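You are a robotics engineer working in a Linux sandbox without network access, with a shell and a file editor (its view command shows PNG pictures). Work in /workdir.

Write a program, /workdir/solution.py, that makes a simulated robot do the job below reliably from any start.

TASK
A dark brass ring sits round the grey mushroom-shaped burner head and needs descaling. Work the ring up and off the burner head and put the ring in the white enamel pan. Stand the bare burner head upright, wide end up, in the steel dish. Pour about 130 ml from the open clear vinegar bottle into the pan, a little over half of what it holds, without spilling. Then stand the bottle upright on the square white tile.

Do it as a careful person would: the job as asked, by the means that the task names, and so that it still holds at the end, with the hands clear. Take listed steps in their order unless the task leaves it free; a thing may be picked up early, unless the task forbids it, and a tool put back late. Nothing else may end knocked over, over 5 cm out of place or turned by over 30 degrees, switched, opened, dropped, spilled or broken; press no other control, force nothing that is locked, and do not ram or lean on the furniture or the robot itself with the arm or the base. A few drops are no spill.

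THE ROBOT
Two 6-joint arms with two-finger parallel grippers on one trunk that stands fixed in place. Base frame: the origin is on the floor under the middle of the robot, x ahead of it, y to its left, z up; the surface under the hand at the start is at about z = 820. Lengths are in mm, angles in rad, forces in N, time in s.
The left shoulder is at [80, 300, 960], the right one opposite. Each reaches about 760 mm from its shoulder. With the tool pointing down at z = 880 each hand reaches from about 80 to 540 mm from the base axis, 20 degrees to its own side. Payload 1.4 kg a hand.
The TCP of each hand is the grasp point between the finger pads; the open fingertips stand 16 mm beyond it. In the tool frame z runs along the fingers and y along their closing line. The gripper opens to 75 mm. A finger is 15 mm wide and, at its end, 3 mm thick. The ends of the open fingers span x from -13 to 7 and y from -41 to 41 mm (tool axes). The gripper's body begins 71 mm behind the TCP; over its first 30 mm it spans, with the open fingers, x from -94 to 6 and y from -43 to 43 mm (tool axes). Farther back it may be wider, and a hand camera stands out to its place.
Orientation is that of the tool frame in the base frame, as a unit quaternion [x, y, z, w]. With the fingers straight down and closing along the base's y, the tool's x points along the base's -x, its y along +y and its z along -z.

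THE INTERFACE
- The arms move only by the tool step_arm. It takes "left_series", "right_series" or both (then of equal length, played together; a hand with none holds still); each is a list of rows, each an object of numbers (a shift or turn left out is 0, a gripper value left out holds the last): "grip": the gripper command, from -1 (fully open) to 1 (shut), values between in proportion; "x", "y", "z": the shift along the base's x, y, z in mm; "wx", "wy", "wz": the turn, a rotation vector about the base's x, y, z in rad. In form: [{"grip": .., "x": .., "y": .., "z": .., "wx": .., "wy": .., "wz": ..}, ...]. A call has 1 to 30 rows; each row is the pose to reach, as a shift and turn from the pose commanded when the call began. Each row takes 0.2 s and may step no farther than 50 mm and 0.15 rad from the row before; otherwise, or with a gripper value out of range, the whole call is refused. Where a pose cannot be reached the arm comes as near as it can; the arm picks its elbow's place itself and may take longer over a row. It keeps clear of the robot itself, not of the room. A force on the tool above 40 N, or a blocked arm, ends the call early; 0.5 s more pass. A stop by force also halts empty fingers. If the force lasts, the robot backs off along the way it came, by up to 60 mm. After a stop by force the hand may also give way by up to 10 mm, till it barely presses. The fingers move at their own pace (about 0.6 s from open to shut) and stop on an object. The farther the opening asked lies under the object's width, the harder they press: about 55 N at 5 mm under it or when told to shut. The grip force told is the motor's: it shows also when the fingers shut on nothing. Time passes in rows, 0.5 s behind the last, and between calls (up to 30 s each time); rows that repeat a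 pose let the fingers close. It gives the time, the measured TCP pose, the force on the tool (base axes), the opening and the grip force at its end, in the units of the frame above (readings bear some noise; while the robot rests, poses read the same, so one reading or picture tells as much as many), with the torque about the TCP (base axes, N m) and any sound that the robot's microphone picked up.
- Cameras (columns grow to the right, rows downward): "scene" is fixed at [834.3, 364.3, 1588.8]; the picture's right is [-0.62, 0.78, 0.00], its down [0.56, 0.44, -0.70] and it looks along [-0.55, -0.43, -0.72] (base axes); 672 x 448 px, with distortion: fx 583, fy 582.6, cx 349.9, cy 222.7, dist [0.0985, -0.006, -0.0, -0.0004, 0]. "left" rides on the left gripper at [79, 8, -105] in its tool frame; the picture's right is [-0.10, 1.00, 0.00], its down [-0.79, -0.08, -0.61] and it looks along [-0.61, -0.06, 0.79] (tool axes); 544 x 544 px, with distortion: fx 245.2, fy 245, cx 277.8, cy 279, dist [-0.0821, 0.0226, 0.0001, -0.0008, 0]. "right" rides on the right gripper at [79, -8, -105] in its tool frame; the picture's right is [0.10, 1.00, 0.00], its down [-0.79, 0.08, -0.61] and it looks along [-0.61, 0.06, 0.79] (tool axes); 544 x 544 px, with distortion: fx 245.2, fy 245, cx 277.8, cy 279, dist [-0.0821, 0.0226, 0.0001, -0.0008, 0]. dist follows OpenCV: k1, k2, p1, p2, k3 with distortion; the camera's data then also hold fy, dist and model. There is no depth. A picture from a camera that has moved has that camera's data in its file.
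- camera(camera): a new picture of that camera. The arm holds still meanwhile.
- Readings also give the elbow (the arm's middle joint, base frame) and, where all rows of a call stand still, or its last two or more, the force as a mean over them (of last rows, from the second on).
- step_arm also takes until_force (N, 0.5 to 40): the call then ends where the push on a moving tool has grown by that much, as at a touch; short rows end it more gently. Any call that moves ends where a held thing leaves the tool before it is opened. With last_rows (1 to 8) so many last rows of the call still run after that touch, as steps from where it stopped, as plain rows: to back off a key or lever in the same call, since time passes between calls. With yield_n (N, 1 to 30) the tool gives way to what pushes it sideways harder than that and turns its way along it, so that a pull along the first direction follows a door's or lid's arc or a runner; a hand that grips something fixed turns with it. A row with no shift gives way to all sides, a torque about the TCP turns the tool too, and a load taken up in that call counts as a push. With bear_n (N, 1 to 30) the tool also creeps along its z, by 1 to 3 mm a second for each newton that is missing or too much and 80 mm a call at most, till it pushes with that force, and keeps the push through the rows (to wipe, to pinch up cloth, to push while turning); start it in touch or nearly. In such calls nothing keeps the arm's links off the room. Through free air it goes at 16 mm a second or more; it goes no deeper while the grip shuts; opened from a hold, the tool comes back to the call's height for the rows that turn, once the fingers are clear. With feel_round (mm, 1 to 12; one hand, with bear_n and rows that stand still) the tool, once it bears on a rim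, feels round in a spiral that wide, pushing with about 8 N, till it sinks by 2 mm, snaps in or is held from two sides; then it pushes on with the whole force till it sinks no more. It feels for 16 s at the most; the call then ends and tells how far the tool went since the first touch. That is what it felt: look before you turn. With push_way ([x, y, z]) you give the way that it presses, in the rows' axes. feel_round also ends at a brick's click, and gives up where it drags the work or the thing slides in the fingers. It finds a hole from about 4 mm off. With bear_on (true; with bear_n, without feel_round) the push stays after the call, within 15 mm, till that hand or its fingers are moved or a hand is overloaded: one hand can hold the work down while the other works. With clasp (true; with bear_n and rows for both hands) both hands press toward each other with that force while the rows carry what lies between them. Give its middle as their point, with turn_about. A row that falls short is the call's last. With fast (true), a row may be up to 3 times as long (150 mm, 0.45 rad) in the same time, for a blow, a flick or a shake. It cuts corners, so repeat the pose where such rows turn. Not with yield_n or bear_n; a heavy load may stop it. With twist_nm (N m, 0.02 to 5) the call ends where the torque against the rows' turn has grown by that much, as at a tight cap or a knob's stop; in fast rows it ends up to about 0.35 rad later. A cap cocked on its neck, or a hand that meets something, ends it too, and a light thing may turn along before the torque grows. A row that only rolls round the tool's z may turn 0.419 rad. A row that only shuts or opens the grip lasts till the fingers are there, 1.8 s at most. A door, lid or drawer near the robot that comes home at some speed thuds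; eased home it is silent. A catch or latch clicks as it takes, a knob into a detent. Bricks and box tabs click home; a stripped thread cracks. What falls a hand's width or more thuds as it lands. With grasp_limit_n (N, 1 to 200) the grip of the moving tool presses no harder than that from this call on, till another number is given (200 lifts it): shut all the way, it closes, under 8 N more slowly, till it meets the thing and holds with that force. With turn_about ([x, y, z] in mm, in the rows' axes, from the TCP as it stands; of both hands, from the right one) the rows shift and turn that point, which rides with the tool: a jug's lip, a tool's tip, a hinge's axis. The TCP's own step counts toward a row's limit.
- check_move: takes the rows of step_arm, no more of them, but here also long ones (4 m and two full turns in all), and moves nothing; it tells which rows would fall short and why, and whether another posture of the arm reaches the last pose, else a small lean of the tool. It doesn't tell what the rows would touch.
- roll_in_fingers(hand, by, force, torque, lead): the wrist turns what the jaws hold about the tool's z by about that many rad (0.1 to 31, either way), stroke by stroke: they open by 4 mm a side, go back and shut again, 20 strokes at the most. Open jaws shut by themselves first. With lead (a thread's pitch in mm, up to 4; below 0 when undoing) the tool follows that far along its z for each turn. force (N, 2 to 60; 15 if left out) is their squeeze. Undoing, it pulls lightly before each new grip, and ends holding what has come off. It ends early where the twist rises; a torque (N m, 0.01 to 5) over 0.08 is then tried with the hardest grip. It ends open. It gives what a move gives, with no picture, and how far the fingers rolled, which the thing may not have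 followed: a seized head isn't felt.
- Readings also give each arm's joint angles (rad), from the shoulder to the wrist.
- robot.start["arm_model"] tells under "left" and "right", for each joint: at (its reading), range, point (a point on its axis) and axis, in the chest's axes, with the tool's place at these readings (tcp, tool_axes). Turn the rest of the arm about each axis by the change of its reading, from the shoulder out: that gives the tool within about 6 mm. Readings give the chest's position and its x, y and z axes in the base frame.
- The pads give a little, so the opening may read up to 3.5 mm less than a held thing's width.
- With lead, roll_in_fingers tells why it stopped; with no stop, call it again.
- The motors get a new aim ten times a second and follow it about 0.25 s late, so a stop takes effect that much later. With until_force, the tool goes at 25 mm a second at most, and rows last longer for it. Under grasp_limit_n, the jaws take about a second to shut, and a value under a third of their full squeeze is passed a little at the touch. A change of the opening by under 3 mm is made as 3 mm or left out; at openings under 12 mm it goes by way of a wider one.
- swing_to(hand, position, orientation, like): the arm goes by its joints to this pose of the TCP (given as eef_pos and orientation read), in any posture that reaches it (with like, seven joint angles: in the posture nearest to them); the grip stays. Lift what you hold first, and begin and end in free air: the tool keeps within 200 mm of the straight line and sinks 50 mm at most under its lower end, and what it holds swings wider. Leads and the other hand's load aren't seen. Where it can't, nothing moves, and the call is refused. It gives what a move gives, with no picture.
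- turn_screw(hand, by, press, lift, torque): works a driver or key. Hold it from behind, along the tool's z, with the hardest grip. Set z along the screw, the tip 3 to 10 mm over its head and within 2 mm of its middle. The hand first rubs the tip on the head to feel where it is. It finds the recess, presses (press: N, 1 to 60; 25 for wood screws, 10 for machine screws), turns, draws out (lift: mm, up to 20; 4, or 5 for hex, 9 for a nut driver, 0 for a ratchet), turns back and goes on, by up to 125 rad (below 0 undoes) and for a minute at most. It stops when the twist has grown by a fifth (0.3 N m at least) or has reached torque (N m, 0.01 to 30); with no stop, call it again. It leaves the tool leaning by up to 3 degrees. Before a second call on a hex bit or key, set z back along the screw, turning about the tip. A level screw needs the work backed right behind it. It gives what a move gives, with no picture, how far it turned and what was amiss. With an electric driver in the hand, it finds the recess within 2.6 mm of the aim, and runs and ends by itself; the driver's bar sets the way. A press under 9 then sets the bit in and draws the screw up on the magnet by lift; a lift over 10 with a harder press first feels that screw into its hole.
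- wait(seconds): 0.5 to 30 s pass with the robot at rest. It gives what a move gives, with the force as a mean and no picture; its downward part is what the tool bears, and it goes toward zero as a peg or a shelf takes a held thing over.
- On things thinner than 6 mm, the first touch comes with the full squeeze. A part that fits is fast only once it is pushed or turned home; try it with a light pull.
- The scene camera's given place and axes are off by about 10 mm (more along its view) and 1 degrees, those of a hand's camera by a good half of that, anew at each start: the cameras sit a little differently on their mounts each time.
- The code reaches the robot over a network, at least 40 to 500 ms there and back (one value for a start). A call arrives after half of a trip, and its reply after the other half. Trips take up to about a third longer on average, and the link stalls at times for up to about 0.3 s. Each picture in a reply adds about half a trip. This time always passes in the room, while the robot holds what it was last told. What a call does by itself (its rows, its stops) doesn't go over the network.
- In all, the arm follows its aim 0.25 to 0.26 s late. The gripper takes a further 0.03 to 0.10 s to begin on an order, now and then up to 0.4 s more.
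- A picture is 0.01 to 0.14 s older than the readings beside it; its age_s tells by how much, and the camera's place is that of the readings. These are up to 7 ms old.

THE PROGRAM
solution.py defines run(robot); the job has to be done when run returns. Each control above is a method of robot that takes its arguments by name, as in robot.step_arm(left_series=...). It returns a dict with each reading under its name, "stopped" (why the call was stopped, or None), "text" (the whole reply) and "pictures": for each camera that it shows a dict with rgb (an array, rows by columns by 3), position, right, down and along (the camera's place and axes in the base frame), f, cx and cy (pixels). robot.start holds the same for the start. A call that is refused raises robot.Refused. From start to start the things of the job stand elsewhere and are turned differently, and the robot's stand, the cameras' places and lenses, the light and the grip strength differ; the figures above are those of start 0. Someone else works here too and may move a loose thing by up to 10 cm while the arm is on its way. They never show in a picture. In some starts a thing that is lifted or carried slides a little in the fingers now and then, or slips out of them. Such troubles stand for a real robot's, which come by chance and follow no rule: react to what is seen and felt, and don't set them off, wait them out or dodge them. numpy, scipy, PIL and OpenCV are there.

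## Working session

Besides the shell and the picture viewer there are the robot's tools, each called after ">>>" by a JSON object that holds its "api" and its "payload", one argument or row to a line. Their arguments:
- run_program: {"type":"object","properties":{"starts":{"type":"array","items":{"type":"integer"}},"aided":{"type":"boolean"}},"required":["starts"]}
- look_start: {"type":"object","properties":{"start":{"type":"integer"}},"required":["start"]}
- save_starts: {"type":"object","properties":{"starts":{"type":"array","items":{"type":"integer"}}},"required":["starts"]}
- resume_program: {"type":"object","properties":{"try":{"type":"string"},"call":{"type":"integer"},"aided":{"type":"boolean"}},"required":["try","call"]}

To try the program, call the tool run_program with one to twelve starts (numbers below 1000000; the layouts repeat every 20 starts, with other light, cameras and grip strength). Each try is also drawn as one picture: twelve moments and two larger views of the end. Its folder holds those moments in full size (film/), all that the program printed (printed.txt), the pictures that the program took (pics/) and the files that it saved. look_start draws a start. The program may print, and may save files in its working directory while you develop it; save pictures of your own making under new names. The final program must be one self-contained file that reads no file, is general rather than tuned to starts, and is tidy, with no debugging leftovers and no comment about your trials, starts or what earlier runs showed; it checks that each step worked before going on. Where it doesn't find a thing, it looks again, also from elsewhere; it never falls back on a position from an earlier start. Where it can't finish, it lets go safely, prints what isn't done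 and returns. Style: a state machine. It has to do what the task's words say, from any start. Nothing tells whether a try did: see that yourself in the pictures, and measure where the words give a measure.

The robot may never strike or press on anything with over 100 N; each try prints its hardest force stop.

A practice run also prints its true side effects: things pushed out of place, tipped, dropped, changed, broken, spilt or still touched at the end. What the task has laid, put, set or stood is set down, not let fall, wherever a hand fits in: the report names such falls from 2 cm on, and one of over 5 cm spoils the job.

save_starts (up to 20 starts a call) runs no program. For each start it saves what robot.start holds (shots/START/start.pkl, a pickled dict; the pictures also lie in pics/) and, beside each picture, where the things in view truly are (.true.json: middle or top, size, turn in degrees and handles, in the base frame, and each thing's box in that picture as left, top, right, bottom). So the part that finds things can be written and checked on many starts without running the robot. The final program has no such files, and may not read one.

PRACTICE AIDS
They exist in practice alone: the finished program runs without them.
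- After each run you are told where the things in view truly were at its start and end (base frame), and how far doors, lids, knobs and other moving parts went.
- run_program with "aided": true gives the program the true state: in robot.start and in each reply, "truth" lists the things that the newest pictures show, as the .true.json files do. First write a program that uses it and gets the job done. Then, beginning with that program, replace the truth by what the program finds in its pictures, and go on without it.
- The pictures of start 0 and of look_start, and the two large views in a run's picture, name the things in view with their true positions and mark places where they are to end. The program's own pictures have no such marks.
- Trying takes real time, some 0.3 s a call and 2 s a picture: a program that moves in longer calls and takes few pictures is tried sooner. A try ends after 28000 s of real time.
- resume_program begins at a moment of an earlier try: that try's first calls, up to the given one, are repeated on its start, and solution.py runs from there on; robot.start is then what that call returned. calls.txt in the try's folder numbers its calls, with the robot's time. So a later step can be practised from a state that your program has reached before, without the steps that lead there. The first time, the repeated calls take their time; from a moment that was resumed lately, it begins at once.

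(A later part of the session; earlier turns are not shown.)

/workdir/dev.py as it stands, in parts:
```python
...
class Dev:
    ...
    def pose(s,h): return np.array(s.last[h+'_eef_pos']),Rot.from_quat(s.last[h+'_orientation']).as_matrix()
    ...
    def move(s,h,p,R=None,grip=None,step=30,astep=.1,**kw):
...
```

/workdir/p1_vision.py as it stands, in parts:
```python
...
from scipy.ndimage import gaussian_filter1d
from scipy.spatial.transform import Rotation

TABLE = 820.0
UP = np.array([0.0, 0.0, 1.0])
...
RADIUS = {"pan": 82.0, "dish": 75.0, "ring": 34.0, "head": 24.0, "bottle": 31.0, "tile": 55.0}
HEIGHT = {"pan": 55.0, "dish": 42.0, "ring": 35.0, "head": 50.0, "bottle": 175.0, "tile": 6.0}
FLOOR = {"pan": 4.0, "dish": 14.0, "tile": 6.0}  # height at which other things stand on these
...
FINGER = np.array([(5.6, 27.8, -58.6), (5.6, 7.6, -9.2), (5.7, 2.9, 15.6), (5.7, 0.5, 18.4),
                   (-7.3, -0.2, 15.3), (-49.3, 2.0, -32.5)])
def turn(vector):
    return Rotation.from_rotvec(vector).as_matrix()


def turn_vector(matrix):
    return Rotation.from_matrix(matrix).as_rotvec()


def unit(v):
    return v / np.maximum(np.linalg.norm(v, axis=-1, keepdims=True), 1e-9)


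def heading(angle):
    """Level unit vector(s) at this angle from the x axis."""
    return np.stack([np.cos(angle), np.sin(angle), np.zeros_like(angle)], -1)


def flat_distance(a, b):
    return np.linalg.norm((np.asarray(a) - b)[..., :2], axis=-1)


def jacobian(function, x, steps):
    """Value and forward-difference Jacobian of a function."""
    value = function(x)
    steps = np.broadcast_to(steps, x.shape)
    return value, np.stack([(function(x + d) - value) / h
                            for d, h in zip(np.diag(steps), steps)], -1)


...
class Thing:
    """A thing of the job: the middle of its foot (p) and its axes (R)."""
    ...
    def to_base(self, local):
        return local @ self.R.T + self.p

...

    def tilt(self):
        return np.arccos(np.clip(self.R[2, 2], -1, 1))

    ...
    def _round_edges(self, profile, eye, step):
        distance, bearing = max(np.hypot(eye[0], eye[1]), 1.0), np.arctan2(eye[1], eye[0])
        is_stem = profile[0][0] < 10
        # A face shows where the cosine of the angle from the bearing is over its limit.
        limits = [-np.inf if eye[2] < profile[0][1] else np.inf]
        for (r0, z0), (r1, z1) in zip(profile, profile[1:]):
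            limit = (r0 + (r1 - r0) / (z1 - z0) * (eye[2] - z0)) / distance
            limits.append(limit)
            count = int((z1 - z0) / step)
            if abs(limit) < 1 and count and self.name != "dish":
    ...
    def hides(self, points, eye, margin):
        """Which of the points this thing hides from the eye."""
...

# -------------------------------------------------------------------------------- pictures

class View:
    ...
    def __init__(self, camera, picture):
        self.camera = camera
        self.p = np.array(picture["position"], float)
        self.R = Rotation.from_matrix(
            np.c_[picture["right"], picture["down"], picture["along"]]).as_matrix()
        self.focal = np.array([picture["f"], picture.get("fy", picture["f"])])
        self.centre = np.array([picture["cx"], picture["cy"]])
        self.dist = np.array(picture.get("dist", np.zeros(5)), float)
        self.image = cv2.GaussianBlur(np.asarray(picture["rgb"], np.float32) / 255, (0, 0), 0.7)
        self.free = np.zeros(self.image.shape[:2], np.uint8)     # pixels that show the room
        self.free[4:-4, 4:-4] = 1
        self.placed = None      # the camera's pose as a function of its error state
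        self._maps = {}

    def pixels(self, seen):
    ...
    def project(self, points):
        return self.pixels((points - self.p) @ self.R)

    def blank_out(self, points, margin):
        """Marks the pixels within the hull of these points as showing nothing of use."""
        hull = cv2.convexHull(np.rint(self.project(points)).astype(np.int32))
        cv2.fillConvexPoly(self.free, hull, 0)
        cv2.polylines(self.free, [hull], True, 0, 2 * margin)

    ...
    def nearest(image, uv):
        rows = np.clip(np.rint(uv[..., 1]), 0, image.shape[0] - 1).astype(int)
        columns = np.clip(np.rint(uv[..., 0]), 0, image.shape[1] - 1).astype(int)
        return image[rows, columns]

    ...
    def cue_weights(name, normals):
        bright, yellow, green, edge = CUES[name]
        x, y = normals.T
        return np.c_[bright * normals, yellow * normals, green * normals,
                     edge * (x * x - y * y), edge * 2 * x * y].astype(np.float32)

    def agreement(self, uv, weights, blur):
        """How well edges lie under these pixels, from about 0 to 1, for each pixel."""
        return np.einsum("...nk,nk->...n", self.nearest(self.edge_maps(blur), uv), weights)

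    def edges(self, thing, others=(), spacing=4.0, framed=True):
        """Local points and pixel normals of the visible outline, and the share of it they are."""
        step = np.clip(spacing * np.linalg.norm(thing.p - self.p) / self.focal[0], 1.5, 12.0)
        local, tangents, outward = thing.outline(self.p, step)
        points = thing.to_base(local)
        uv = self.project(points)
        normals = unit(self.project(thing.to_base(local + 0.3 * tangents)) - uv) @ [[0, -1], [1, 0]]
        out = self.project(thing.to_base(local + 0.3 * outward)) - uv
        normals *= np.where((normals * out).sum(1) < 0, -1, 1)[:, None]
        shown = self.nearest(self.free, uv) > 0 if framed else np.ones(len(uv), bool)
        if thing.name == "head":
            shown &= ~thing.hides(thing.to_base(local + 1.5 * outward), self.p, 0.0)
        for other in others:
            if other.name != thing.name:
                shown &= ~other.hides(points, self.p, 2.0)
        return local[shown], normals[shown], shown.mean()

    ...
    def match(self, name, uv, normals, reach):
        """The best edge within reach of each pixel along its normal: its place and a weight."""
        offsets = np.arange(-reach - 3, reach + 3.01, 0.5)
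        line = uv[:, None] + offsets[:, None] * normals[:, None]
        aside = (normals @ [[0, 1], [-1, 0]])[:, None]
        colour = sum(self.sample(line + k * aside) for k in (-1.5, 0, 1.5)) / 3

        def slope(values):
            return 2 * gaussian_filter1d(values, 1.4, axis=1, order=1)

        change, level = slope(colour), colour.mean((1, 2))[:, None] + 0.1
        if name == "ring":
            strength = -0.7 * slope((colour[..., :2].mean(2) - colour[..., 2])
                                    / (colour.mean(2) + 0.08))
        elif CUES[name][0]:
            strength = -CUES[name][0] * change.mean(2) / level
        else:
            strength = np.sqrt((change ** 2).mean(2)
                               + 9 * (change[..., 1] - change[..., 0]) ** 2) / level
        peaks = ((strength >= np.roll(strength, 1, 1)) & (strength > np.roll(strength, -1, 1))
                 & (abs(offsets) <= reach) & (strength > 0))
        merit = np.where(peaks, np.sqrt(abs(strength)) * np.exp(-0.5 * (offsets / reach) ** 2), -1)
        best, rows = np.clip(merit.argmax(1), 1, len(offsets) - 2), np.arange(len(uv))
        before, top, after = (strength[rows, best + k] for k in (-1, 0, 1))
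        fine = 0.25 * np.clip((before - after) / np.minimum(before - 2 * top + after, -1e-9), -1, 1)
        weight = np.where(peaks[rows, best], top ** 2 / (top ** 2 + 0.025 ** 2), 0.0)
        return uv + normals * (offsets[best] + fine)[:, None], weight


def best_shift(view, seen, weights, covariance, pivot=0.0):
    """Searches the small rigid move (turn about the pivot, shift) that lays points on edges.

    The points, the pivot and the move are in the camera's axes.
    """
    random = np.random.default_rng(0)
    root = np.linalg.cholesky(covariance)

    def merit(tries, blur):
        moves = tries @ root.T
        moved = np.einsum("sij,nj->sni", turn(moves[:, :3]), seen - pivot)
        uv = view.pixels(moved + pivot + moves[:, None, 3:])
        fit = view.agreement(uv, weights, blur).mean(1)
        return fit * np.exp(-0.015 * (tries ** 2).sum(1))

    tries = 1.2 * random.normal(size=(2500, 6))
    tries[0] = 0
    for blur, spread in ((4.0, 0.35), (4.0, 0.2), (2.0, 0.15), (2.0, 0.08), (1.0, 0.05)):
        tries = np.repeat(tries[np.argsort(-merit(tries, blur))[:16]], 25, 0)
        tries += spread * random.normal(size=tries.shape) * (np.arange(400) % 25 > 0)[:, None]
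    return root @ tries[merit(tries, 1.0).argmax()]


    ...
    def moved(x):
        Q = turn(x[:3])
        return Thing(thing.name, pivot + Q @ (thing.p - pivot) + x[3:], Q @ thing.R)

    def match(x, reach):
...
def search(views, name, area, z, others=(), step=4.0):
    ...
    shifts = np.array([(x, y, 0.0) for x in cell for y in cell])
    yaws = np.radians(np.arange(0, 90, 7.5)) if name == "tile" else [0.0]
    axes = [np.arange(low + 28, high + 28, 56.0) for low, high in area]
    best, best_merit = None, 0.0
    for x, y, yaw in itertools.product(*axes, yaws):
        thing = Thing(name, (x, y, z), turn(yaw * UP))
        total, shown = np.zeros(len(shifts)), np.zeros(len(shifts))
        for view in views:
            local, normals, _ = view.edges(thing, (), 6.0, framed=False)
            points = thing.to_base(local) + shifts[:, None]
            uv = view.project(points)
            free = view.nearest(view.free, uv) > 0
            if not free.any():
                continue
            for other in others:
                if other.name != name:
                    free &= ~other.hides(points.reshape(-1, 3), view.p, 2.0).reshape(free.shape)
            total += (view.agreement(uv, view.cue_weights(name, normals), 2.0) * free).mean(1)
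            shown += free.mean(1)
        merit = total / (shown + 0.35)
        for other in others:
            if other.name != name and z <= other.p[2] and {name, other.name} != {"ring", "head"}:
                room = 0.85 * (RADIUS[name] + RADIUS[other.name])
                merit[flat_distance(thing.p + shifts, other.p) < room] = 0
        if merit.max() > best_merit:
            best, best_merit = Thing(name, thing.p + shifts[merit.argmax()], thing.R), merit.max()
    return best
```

```bash
cd /workdir; cp p1_vision.py v/p1_old.py; python - <<'E'
s=open('p1_vision.py').read()
head=s[:s.index('def best_shift')]
head=head.replace('''def jacobian(function, x, steps):
    """Value and forward-difference Jacobian of a function."""
    value = function(x)
    steps = np.broadcast_to(steps, x.shape)
    return value, np.stack([(function(x + d) - value) / h
                            for d, h in zip(np.diag(steps), steps)], -1)
''','''def bearing_of(v):
    return np.arctan2(v[1], v[0])


def jacobian(function, x, step=0.01):
    """Value and forward-difference Jacobian of a function."""
    value = function(x)
    return value, np.stack([(function(x + d) - value) / step for d in step * np.eye(len(x))], -1)
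''')
head=head.replace("max(np.hypot(eye[0], eye[1]), 1.0), np.arctan2(eye[1], eye[0])","max(np.hypot(eye[0], eye[1]), 1.0), bearing_of(eye)")
head=head.replace("from scipy.spatial.transform import Rotation","from scipy.spatial.distance import cdist\nfrom scipy.spatial.transform import Rotation")
head=head.replace('''    def tilt(self):''','''    def moved(self, p, R):
        """The same thing, seen from a frame in which the present one lies at this pose."""
        return Thing(self.name, R @ self.p + p, R @ self.R)

    def tilt(self):''')
head=head.replace('''# -------------------------------------------------------------------------------- pictures
''','''class Fingers(Thing):
    """The two fingers of a hand, in its tool frame."""

    def __init__(self, width):
        super().__init__("finger", np.zeros(3))
        self.width = width

    def outline(self, eye, step):
        pieces = []
        for side in (1, -1):
            corners = (FINGER + [0, self.width / 2, 0]) * [1, side, 1]
            for a, b in zip(corners, corners[1:]):
                count = max(1, int(np.linalg.norm(b - a) / (2 * step)))
                points = a + (np.arange(count)[:, None] + 0.5) / count * (b - a)
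                pieces.append((points, np.tile(unit(b - a), (count, 1)),
                               side * unit(np.cross(b - a, eye - points))))
        return [np.vstack(column) for column in zip(*pieces)]


def rest_height(name, points, others):
    """Height of the foot of this thing, if it stands at these points."""
    z = np.full(np.shape(points)[:-1], TABLE)
    for other in others:
        if other.name in FLOOR and name not in FLOOR:
            z[flat_distance(points, other.p) < 0.8 * RADIUS[other.name]] = TABLE + FLOOR[other.name]
    return z


# -------------------------------------------------------------------------------- pictures
''')
head=head.replace('''        hull = cv2.convexHull(np.rint(self.project(points)).astype(np.int32))
''','''        points = points[(points - self.p) @ self.R[:, 2] > 20]
        if len(points) < 3:
            return
        hull = cv2.convexHull(np.rint(self.project(points)).astype(np.int32))
''')
head=head.replace('''        self.placed = None      # the camera's pose as a function of its error state
''','''        self.placed = None      # the camera's pose as a function of its error state
        self.blockers = []      # things in the hands, which may hide others
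''')
head=head.replace("        for other in others:\n            if other.name != thing.name:","        for other in [*others, *self.blockers]:\n            if other.name != thing.name:")
tail='''def fit(view, model, mean, covariance, others=()):
    """Lays outlines on a picture's edges, starting from a Gaussian belief about a state.

    model(state) gives the camera's pose and a list of things; the others only hide parts.
    Leaves the view at its fitted pose and returns the new mean and covariance.
    """
    root = np.linalg.cholesky(covariance)
    z, information = np.zeros(len(mean)), np.eye(len(mean))

    def outlines(spacing):
        (view.p, view.R), things = model(mean + root @ z)
        local, normals, _ = zip(*(view.edges(t, [*things, *others], spacing) for t in things))

        def pixels(state):
            (p, R), moved = model(mean + root @ state)
            return view.pixels((np.vstack([t.to_base(a) for t, a in zip(moved, local)]) - p) @ R)

        uv, slopes = jacobian(pixels, z)
        names = np.repeat([t.name for t in things], [len(a) for a in local])
        return names, uv, np.vstack(normals), slopes

    for reach in (None, 5.0, 3.0, 2.5):
        names, uv, normals, slopes = outlines(4.0 if reach else 6.0)
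        if len(uv) < 10:
            break
        J = np.einsum("nk,nks->ns", normals, slopes)
        if reach is None:
            weights = np.zeros((len(uv), 8), np.float32)
            for name in set(names):
                weights[names == name] = view.cue_weights(name, normals[names == name])
            ways = np.linalg.svd(J, full_matrices=False)[2][:8].T
            z = ways @ best_mixture(view, uv, slopes @ ways, weights)
            continue
        gaps, weights = np.zeros(len(uv)), np.zeros(len(uv))
        for name in set(names):
            own = names == name
            gaps[own], weights[own] = view.match(name, uv[own], normals[own], reach)
        change = np.zeros(len(z))
        for _ in range(5):
            weighted = J.T * weights / (1 + ((J @ change - gaps) / (0.25 * reach)) ** 2)
            information = np.eye(len(z)) + weighted @ J
            change = np.linalg.solve(information, weighted @ gaps - z)
        z = z + change
    view.p, view.R = model(mean + root @ z)[0]
    return mean + root @ z, root @ np.linalg.solve(information, root.T)


def best_mixture(view, uv, ways, weights):
    """Searches the mixture of some unit-normal ways of shifting pixels that lays them on edges."""
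    random = np.random.default_rng(0)

    def merit(tries, blur):
        shifted = uv + np.tensordot(tries, ways, (1, 2))
        return view.agreement(shifted, weights, blur).mean(1) * np.exp(-0.012 * (tries ** 2).sum(1))

    tries = 1.2 * random.normal(size=(2500, ways.shape[2]))
    tries[0] = 0
    for blur, spread in ((4.0, 0.35), (4.0, 0.2), (2.0, 0.15), (2.0, 0.08), (1.0, 0.05)):
        tries = np.repeat(tries[np.argsort(-merit(tries, blur))[:16]], 25, 0)
        tries += spread * random.normal(size=tries.shape) * (np.arange(400) % 25 > 0)[:, None]
    return tries[merit(tries, 1.0).argmax()]


def fit_free(view, thing, spread, others=()):
    """The thing as it fits the picture best, free to tilt and shift by about (rad, mm)."""
    camera, pivot = (view.p, view.R), thing.to_base(HEIGHT[thing.name] / 2 * UP)

    def model(x):
        Q = turn(x[:3])
        return camera, [thing.moved(pivot - Q @ pivot + x[3:], Q)]

    return model(fit(view, model, np.zeros(6), np.diag(np.repeat(spread, 3) ** 2), others)[0])[1][0]


def search(views, name, area, others, step=4.0):
    """The likeliest place of an upright thing within ((x0, x1), (y0, y1)), or None."""
    others = [other for other in others if other.name != name]
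    cell = np.arange(-28.0, 28.0, step) + step / 2
    cell = np.array([(x, y, 0.0) for x in cell for y in cell])
    yaws = np.radians(np.arange(0, 90, 7.5)) if name == "tile" else [0.0]
    axes = [np.arange(low + 28, high + 28, 56.0) for low, high in area]
    best, best_merit = None, 0.0
    for x, y, yaw in itertools.product(*axes, yaws):
        thing = Thing(name, (x, y, TABLE), turn(yaw * UP))
        shifts = cell + np.outer(rest_height(name, thing.p + cell, others) - TABLE, UP)
        total, shown = np.zeros(len(shifts)), np.zeros(len(shifts))
        for view in views:
            local, normals, _ = view.edges(thing, others, 6.0, framed=False)
            uv = view.project(thing.to_base(local) + shifts[:, None])
            free = view.nearest(view.free, uv) > 0
            if free.any():
                total += (view.agreement(uv, view.cue_weights(name, normals), 2.0) * free).sum(1)
                shown += free.sum(1)
        merit = total / (shown + 25)
        if merit.max() > best_merit:
            best, best_merit = Thing(name, thing.p + shifts[merit.argmax()], thing.R), merit.max()
    return best
'''
open('p1_vision.py','w').write(head+tail)
E
grep -n "def match" -A28 p1_vision.py | tail -8
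```

```text
343-        merit = np.where(peaks, np.sqrt(abs(strength)) * np.exp(-0.5 * (offsets / reach) ** 2), -1)
344-        best, rows = np.clip(merit.argmax(1), 1, len(offsets) - 2), np.arange(len(uv))
345-        before, top, after = (strength[rows, best + k] for k in (-1, 0, 1))
346-        fine = 0.25 * np.clip((before - after) / np.minimum(before - 2 * top + after, -1e-9), -1, 1)
347-        weight = np.where(peaks[rows, best], top ** 2 / (top ** 2 + 0.025 ** 2), 0.0)
348-        return uv + normals * (offsets[best] + fine)[:, None], weight
349-
350-
```

```bash
cd /workdir; python - <<'E'
s=open('p1_vision.py').read()
s=s.replace("return uv + normals * (offsets[best] + fine)[:, None], weight","return offsets[best] + fine, weight")
s=s.replace("along its normal: its place and a weight.","along its normal: its distance and a weight.")
a=s.index("            local, normals, _ = view.edges(thing, others, 6.0, framed=False)")
b=s.index("        if merit.max() > best_merit")
s=s[:a]+'''            local, normals, _ = view.edges(thing, (), 6.0, framed=False)
            points = thing.to_base(local) + shifts[:, None]
            uv = view.project(points)
            free = view.nearest(view.free, uv) > 0
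            if not free.any():
                continue
            for other in others:
                free &= ~other.hides(points.reshape(-1, 3), view.p, 2.0).reshape(free.shape)
            total += (view.agreement(uv, view.cue_weights(name, normals), 2.0) * free).mean(1)
            shown += free.mean(1)
        merit = total / (shown + 0.35)
        for other in others:
            if {name, other.name} != {"ring", "head"}:
                room = 0.85 * (RADIUS[name] + RADIUS[other.name])
                merit[(flat_distance(thing.p + shifts, other.p) < room)
                      & (abs(TABLE + shifts[:, 2] - other.p[2]) < 1)] = 0
'''+s[b:]
open('p1_vision.py','w').write(s)
E
cat > p2_hand.py <<'E'


# ----------------------------------------------------------------------------------- hands

STICTION = np.radians([0.19, 0.39, 0.37, 0.31, 0.28, 0.23])     # lead that gets a joint moving
STIFFNESS = np.array([80e3, 80e3, 80e3, 40e3, 10e3, 10e3])      # N mm per rad
WEIGHT = {"ring": 0.6, "head": 1.2, "bottle": 3.0}              # N
OPEN = 75.0
FINGER_EDGES = [[(6, 2, 17), (6, 8, -9), (6, 28, -58), (6, 28, -71)], [(6, 0, 17), (6, 0, -71)],
                [(-7, 2, 16), (-85, 26, -62), (-85, 0, -71)]]
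BODY = np.array(list(itertools.product((-94, -60, -27, 6), (-43, -14, 14, 43), (-71, -101))), float)
LINK_RADIUS = 45.0


class Trouble(Exception):
    """A step did not go as planned."""


def spaced(corners, step):
    """Points along a chain of lines, no farther apart than the step."""
    corners = np.array(corners, float)
    return np.vstack([np.linspace(a, b, 1 + int(np.ceil(np.linalg.norm(b - a) / step)))
                      for a, b in zip(corners, corners[1:])])


def tool_axes(bearing, pitch):
    """Fingers pointing at this bearing and this far under the level, the camera below them."""
    along = np.cos(pitch) * heading(bearing) - np.sin(pitch) * UP
    across = heading(bearing + np.pi / 2)
    return np.c_[np.cross(across, along), across, along]


def between(start, goal, share):
    (p0, R0), (p1, R1) = start, goal
    return p0 + share * (p1 - p0), turn(share * turn_vector(R1 @ R0.T)) @ R0


def gap(start, goal):
    """Distance and angle between two poses."""
    return np.linalg.norm(goal[0] - start[0]), np.linalg.norm(turn_vector(goal[1] @ start[1].T))


class Arm:
    """The kinematics of one arm."""

    def __init__(self, model, chest):
        self.used = [k for k, axis in enumerate(model["axis"]) if np.linalg.norm(axis) > 0.5]
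        self.rest, self.range, points, axes = (np.array(model[key], float)[self.used]
                                               for key in ("at", "range", "point", "axis"))
        self.points, self.axes = points + chest, unit(axes)
        self.tool = (np.array(model["tcp"]) + chest,
                     Rotation.from_matrix(np.transpose(model["tool_axes"])).as_matrix())

    def chain(self, q):
        """The tool's pose and a point and the axis of each joint."""
        R, shift = np.eye(3), np.zeros(3)
        points, axes = np.empty((6, 3)), np.empty((6, 3))
        for k, Q in enumerate(turn(self.axes * (q - self.rest)[:, None])):
            points[k], axes[k] = R @ self.points[k] + shift, R @ self.axes[k]
            R = R @ Q
            shift = points[k] - R @ self.points[k]
        return R @ self.tool[0] + shift, R @ self.tool[1], points, axes

    def pose(self, q):
        return self.chain(q)[:2]

    def solve(self, pose, q):
        """Joint angles near q for this pose, or None if it is out of reach."""
        for _ in range(25):
            p, R, points, axes = self.chain(q)
            error = np.r_[pose[0] - p, 200 * turn_vector(pose[1] @ R.T)]
            if np.linalg.norm(error) < 0.1:
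                return q
            J = np.vstack([np.cross(axes, p - points).T, 200 * axes.T])
            step = J.T @ np.linalg.solve(J @ J.T + 25 * np.eye(6), error)
            step *= min(1.0, 0.4 / abs(step).max())
            q = np.clip(q + step, self.range[:, 0] + 0.03, self.range[:, 1] - 0.03)
        return None

    def sag(self, q, weight):
        """How far the joints give way under a weight in the hand."""
        p, _, points, axes = self.chain(q)
        return -weight * np.cross(axes, p - points)[:, 2] / STIFFNESS


class Hand:
    """One arm with its gripper. Its poses are the true ones, as far as the cameras tell."""

    def __init__(self, robot, side):
        self.robot, self.side = robot, side
        self.sign = 1.0 if side == "left" else -1.0
        self.arm = Arm(robot.start["arm_model"][side], np.array(robot.start["chest position"]))
        self.base = self.arm.points[0] * [1, 1, 0]
        self.error = np.zeros(9)    # true minus read: six joint angles and a shift
        self.mount = None           # the camera's pose in the tool frame
        self.held = None            # the thing in the fingers, in the tool frame
        self.weight = 0.0           # the load that the commands allow for
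        self.read(robot.start)
        self.aim = self.q           # joint angles of the commanded pose
        self.lean = np.zeros(6)     # side of its friction band that each joint was pushed to

    def read(self, reply):
        self.q = np.array(reply[self.side + "_joint angles"], float)[self.arm.used]
        self.width = reply[self.side + "_grip_width"]

    def pose_at(self, q, error):
        p, R = self.arm.pose(q + error[:6])
        return p + error[6:], R

    def pose(self):
        return self.pose_at(self.q, self.error)

    def joints(self, pose, near=None):
        """The readings at which the tool truly has this pose, or None."""
        near = self.q if near is None else near
        q = self.arm.solve((pose[0] - self.error[6:], pose[1]), near + self.error[:6])
        return None if q is None else q - self.error[:6]

    def bearing(self, point):
        return bearing_of(point - self.base)

    def station(self, radius, inward, z, pitch, swivel=0.0):
        """A pose given about the arm's own base, with angles in degrees toward the middle."""
        bearing, swivel = -self.sign * np.radians([inward, swivel])
        return (self.base + radius * heading(bearing) + z * UP,
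                tool_axes(bearing + swivel, np.radians(pitch)))

    def finger_points(self, width):
        points = np.vstack([spaced(edge, 12.0) for edge in FINGER_EDGES]) + [0, width / 2, 0]
        return [points, points * [1, -1, 1]]

    def balls(self, width, held):
        """Centres in the tool frame and radii of balls that stand for the hand and its load."""
        camera = np.array([82.0, 8 * self.sign, -111.0])
        groups = [(np.vstack([*self.finger_points(width), BODY]), 0.0), (camera[None], 20.0),
                  (spaced([(10, 0, -125), camera], 20.0), 10.0),
                  (spaced([(-44, 0, -110), (-44, 0, -190)], 27.0), 40.0)]
        if held:
            radius, rim = RADIUS[held.name], heading(np.arange(12) * np.pi / 6)
            circles = [(radius, 0), (radius, HEIGHT[held.name])] if held.name != "bottle" else [
                (radius, 0), (radius, 40), (radius, 80), (radius, 115), (13, 152), (13, 175)]
            groups.append((held.to_base(np.vstack([r * rim + z * UP for r, z in circles])), 0.0))
        return (np.vstack([points for points, _ in groups]),
                np.concatenate([np.full(len(points), radius) for points, radius in groups]))

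    def link_points(self, q):
        return spaced(self.arm.chain(q)[2][1:5], 40.0)

    def follow(self, poses, weight=None):
        """Moves through the poses, one a row, leading each joint by its friction and load."""
        weight = self.weight if weight is None else weight
        q, aims = self.q, [self.aim]
        bias = self.aim - q - STICTION * self.lean + self.arm.sag(q, self.weight)
        lean = self.lean
        for k, pose in enumerate(poses):
            before, q = q, self.joints(pose, q)
            if q is None:
                raise Trouble(f"the {self.side} hand cannot reach its aim")
            lean = np.where(abs(q - before) > 0.001, np.sign(q - before), lean)
            load = np.interp(k + 1, (0, min(4, len(poses))), (self.weight, weight))
            aim = q + STICTION * lean - self.arm.sag(q, load) + bias
            shift, angle = gap(self.arm.pose(aims[-1]), self.arm.pose(aim))
            aims.extend(np.linspace(aims[-1], aim, 2 + int(max(shift / 42, angle / 0.12)))[1:])
        self.lean, self.weight = lean, weight
        for first in range(1, len(aims), 30):
            p0, R0 = self.arm.pose(self.aim)
            self.aim = aims[first:first + 30][-1]
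            self.send([dict(zip(("x", "y", "z", "wx", "wy", "wz"),
                                map(float, np.r_[p - p0, turn_vector(R @ R0.T)])))
                       for p, R in map(self.arm.pose, aims[first:first + 30])])

    def send(self, rows, **options):
        try:
            reply = self.robot.step_arm(**{self.side + "_series": rows}, **options)
        except self.robot.Refused as refusal:
            self.aim = self.q
            raise Trouble(f"a move was refused: {refusal}") from refusal
        self.read(reply)
        if reply["stopped"]:
            self.aim, self.lean = self.q, np.zeros(6)
            raise Trouble(f"a move was {reply['stopped']}")

    def glide(self, waypoints, speed=120.0, weight=None):
        """Moves in straight lines, easing in and out of each waypoint."""
        poses, start = [], self.pose()
        for goal in waypoints:
            shift, angle = gap(start, goal)
            count = 2 + int(max(shift, 250 * angle) / (0.2 * speed))
            shares = (1 - np.cos(np.pi * np.arange(1, count + 1) / count)) / 2
            poses += [between(start, goal, share) for share in shares]
            start = goal
        self.follow(poses, weight)

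    def settle(self, pose, tolerance=1.5):
        """Corrects what the soft joints have left of a move."""
        for _ in range(4):
            shift, angle = gap(self.pose(), pose)
            if max(shift, 120 * angle) < tolerance:
                return
            self.follow([between(self.pose(), pose, 0.6), pose])

    def shut(self, force):
        self.send([{"grip": 1.0}] * 2, grasp_limit_n=force)

    def open(self):
        self.held = None
        self.send([{"grip": -1.0}] * 2)
E
```

```text
(no output)
```

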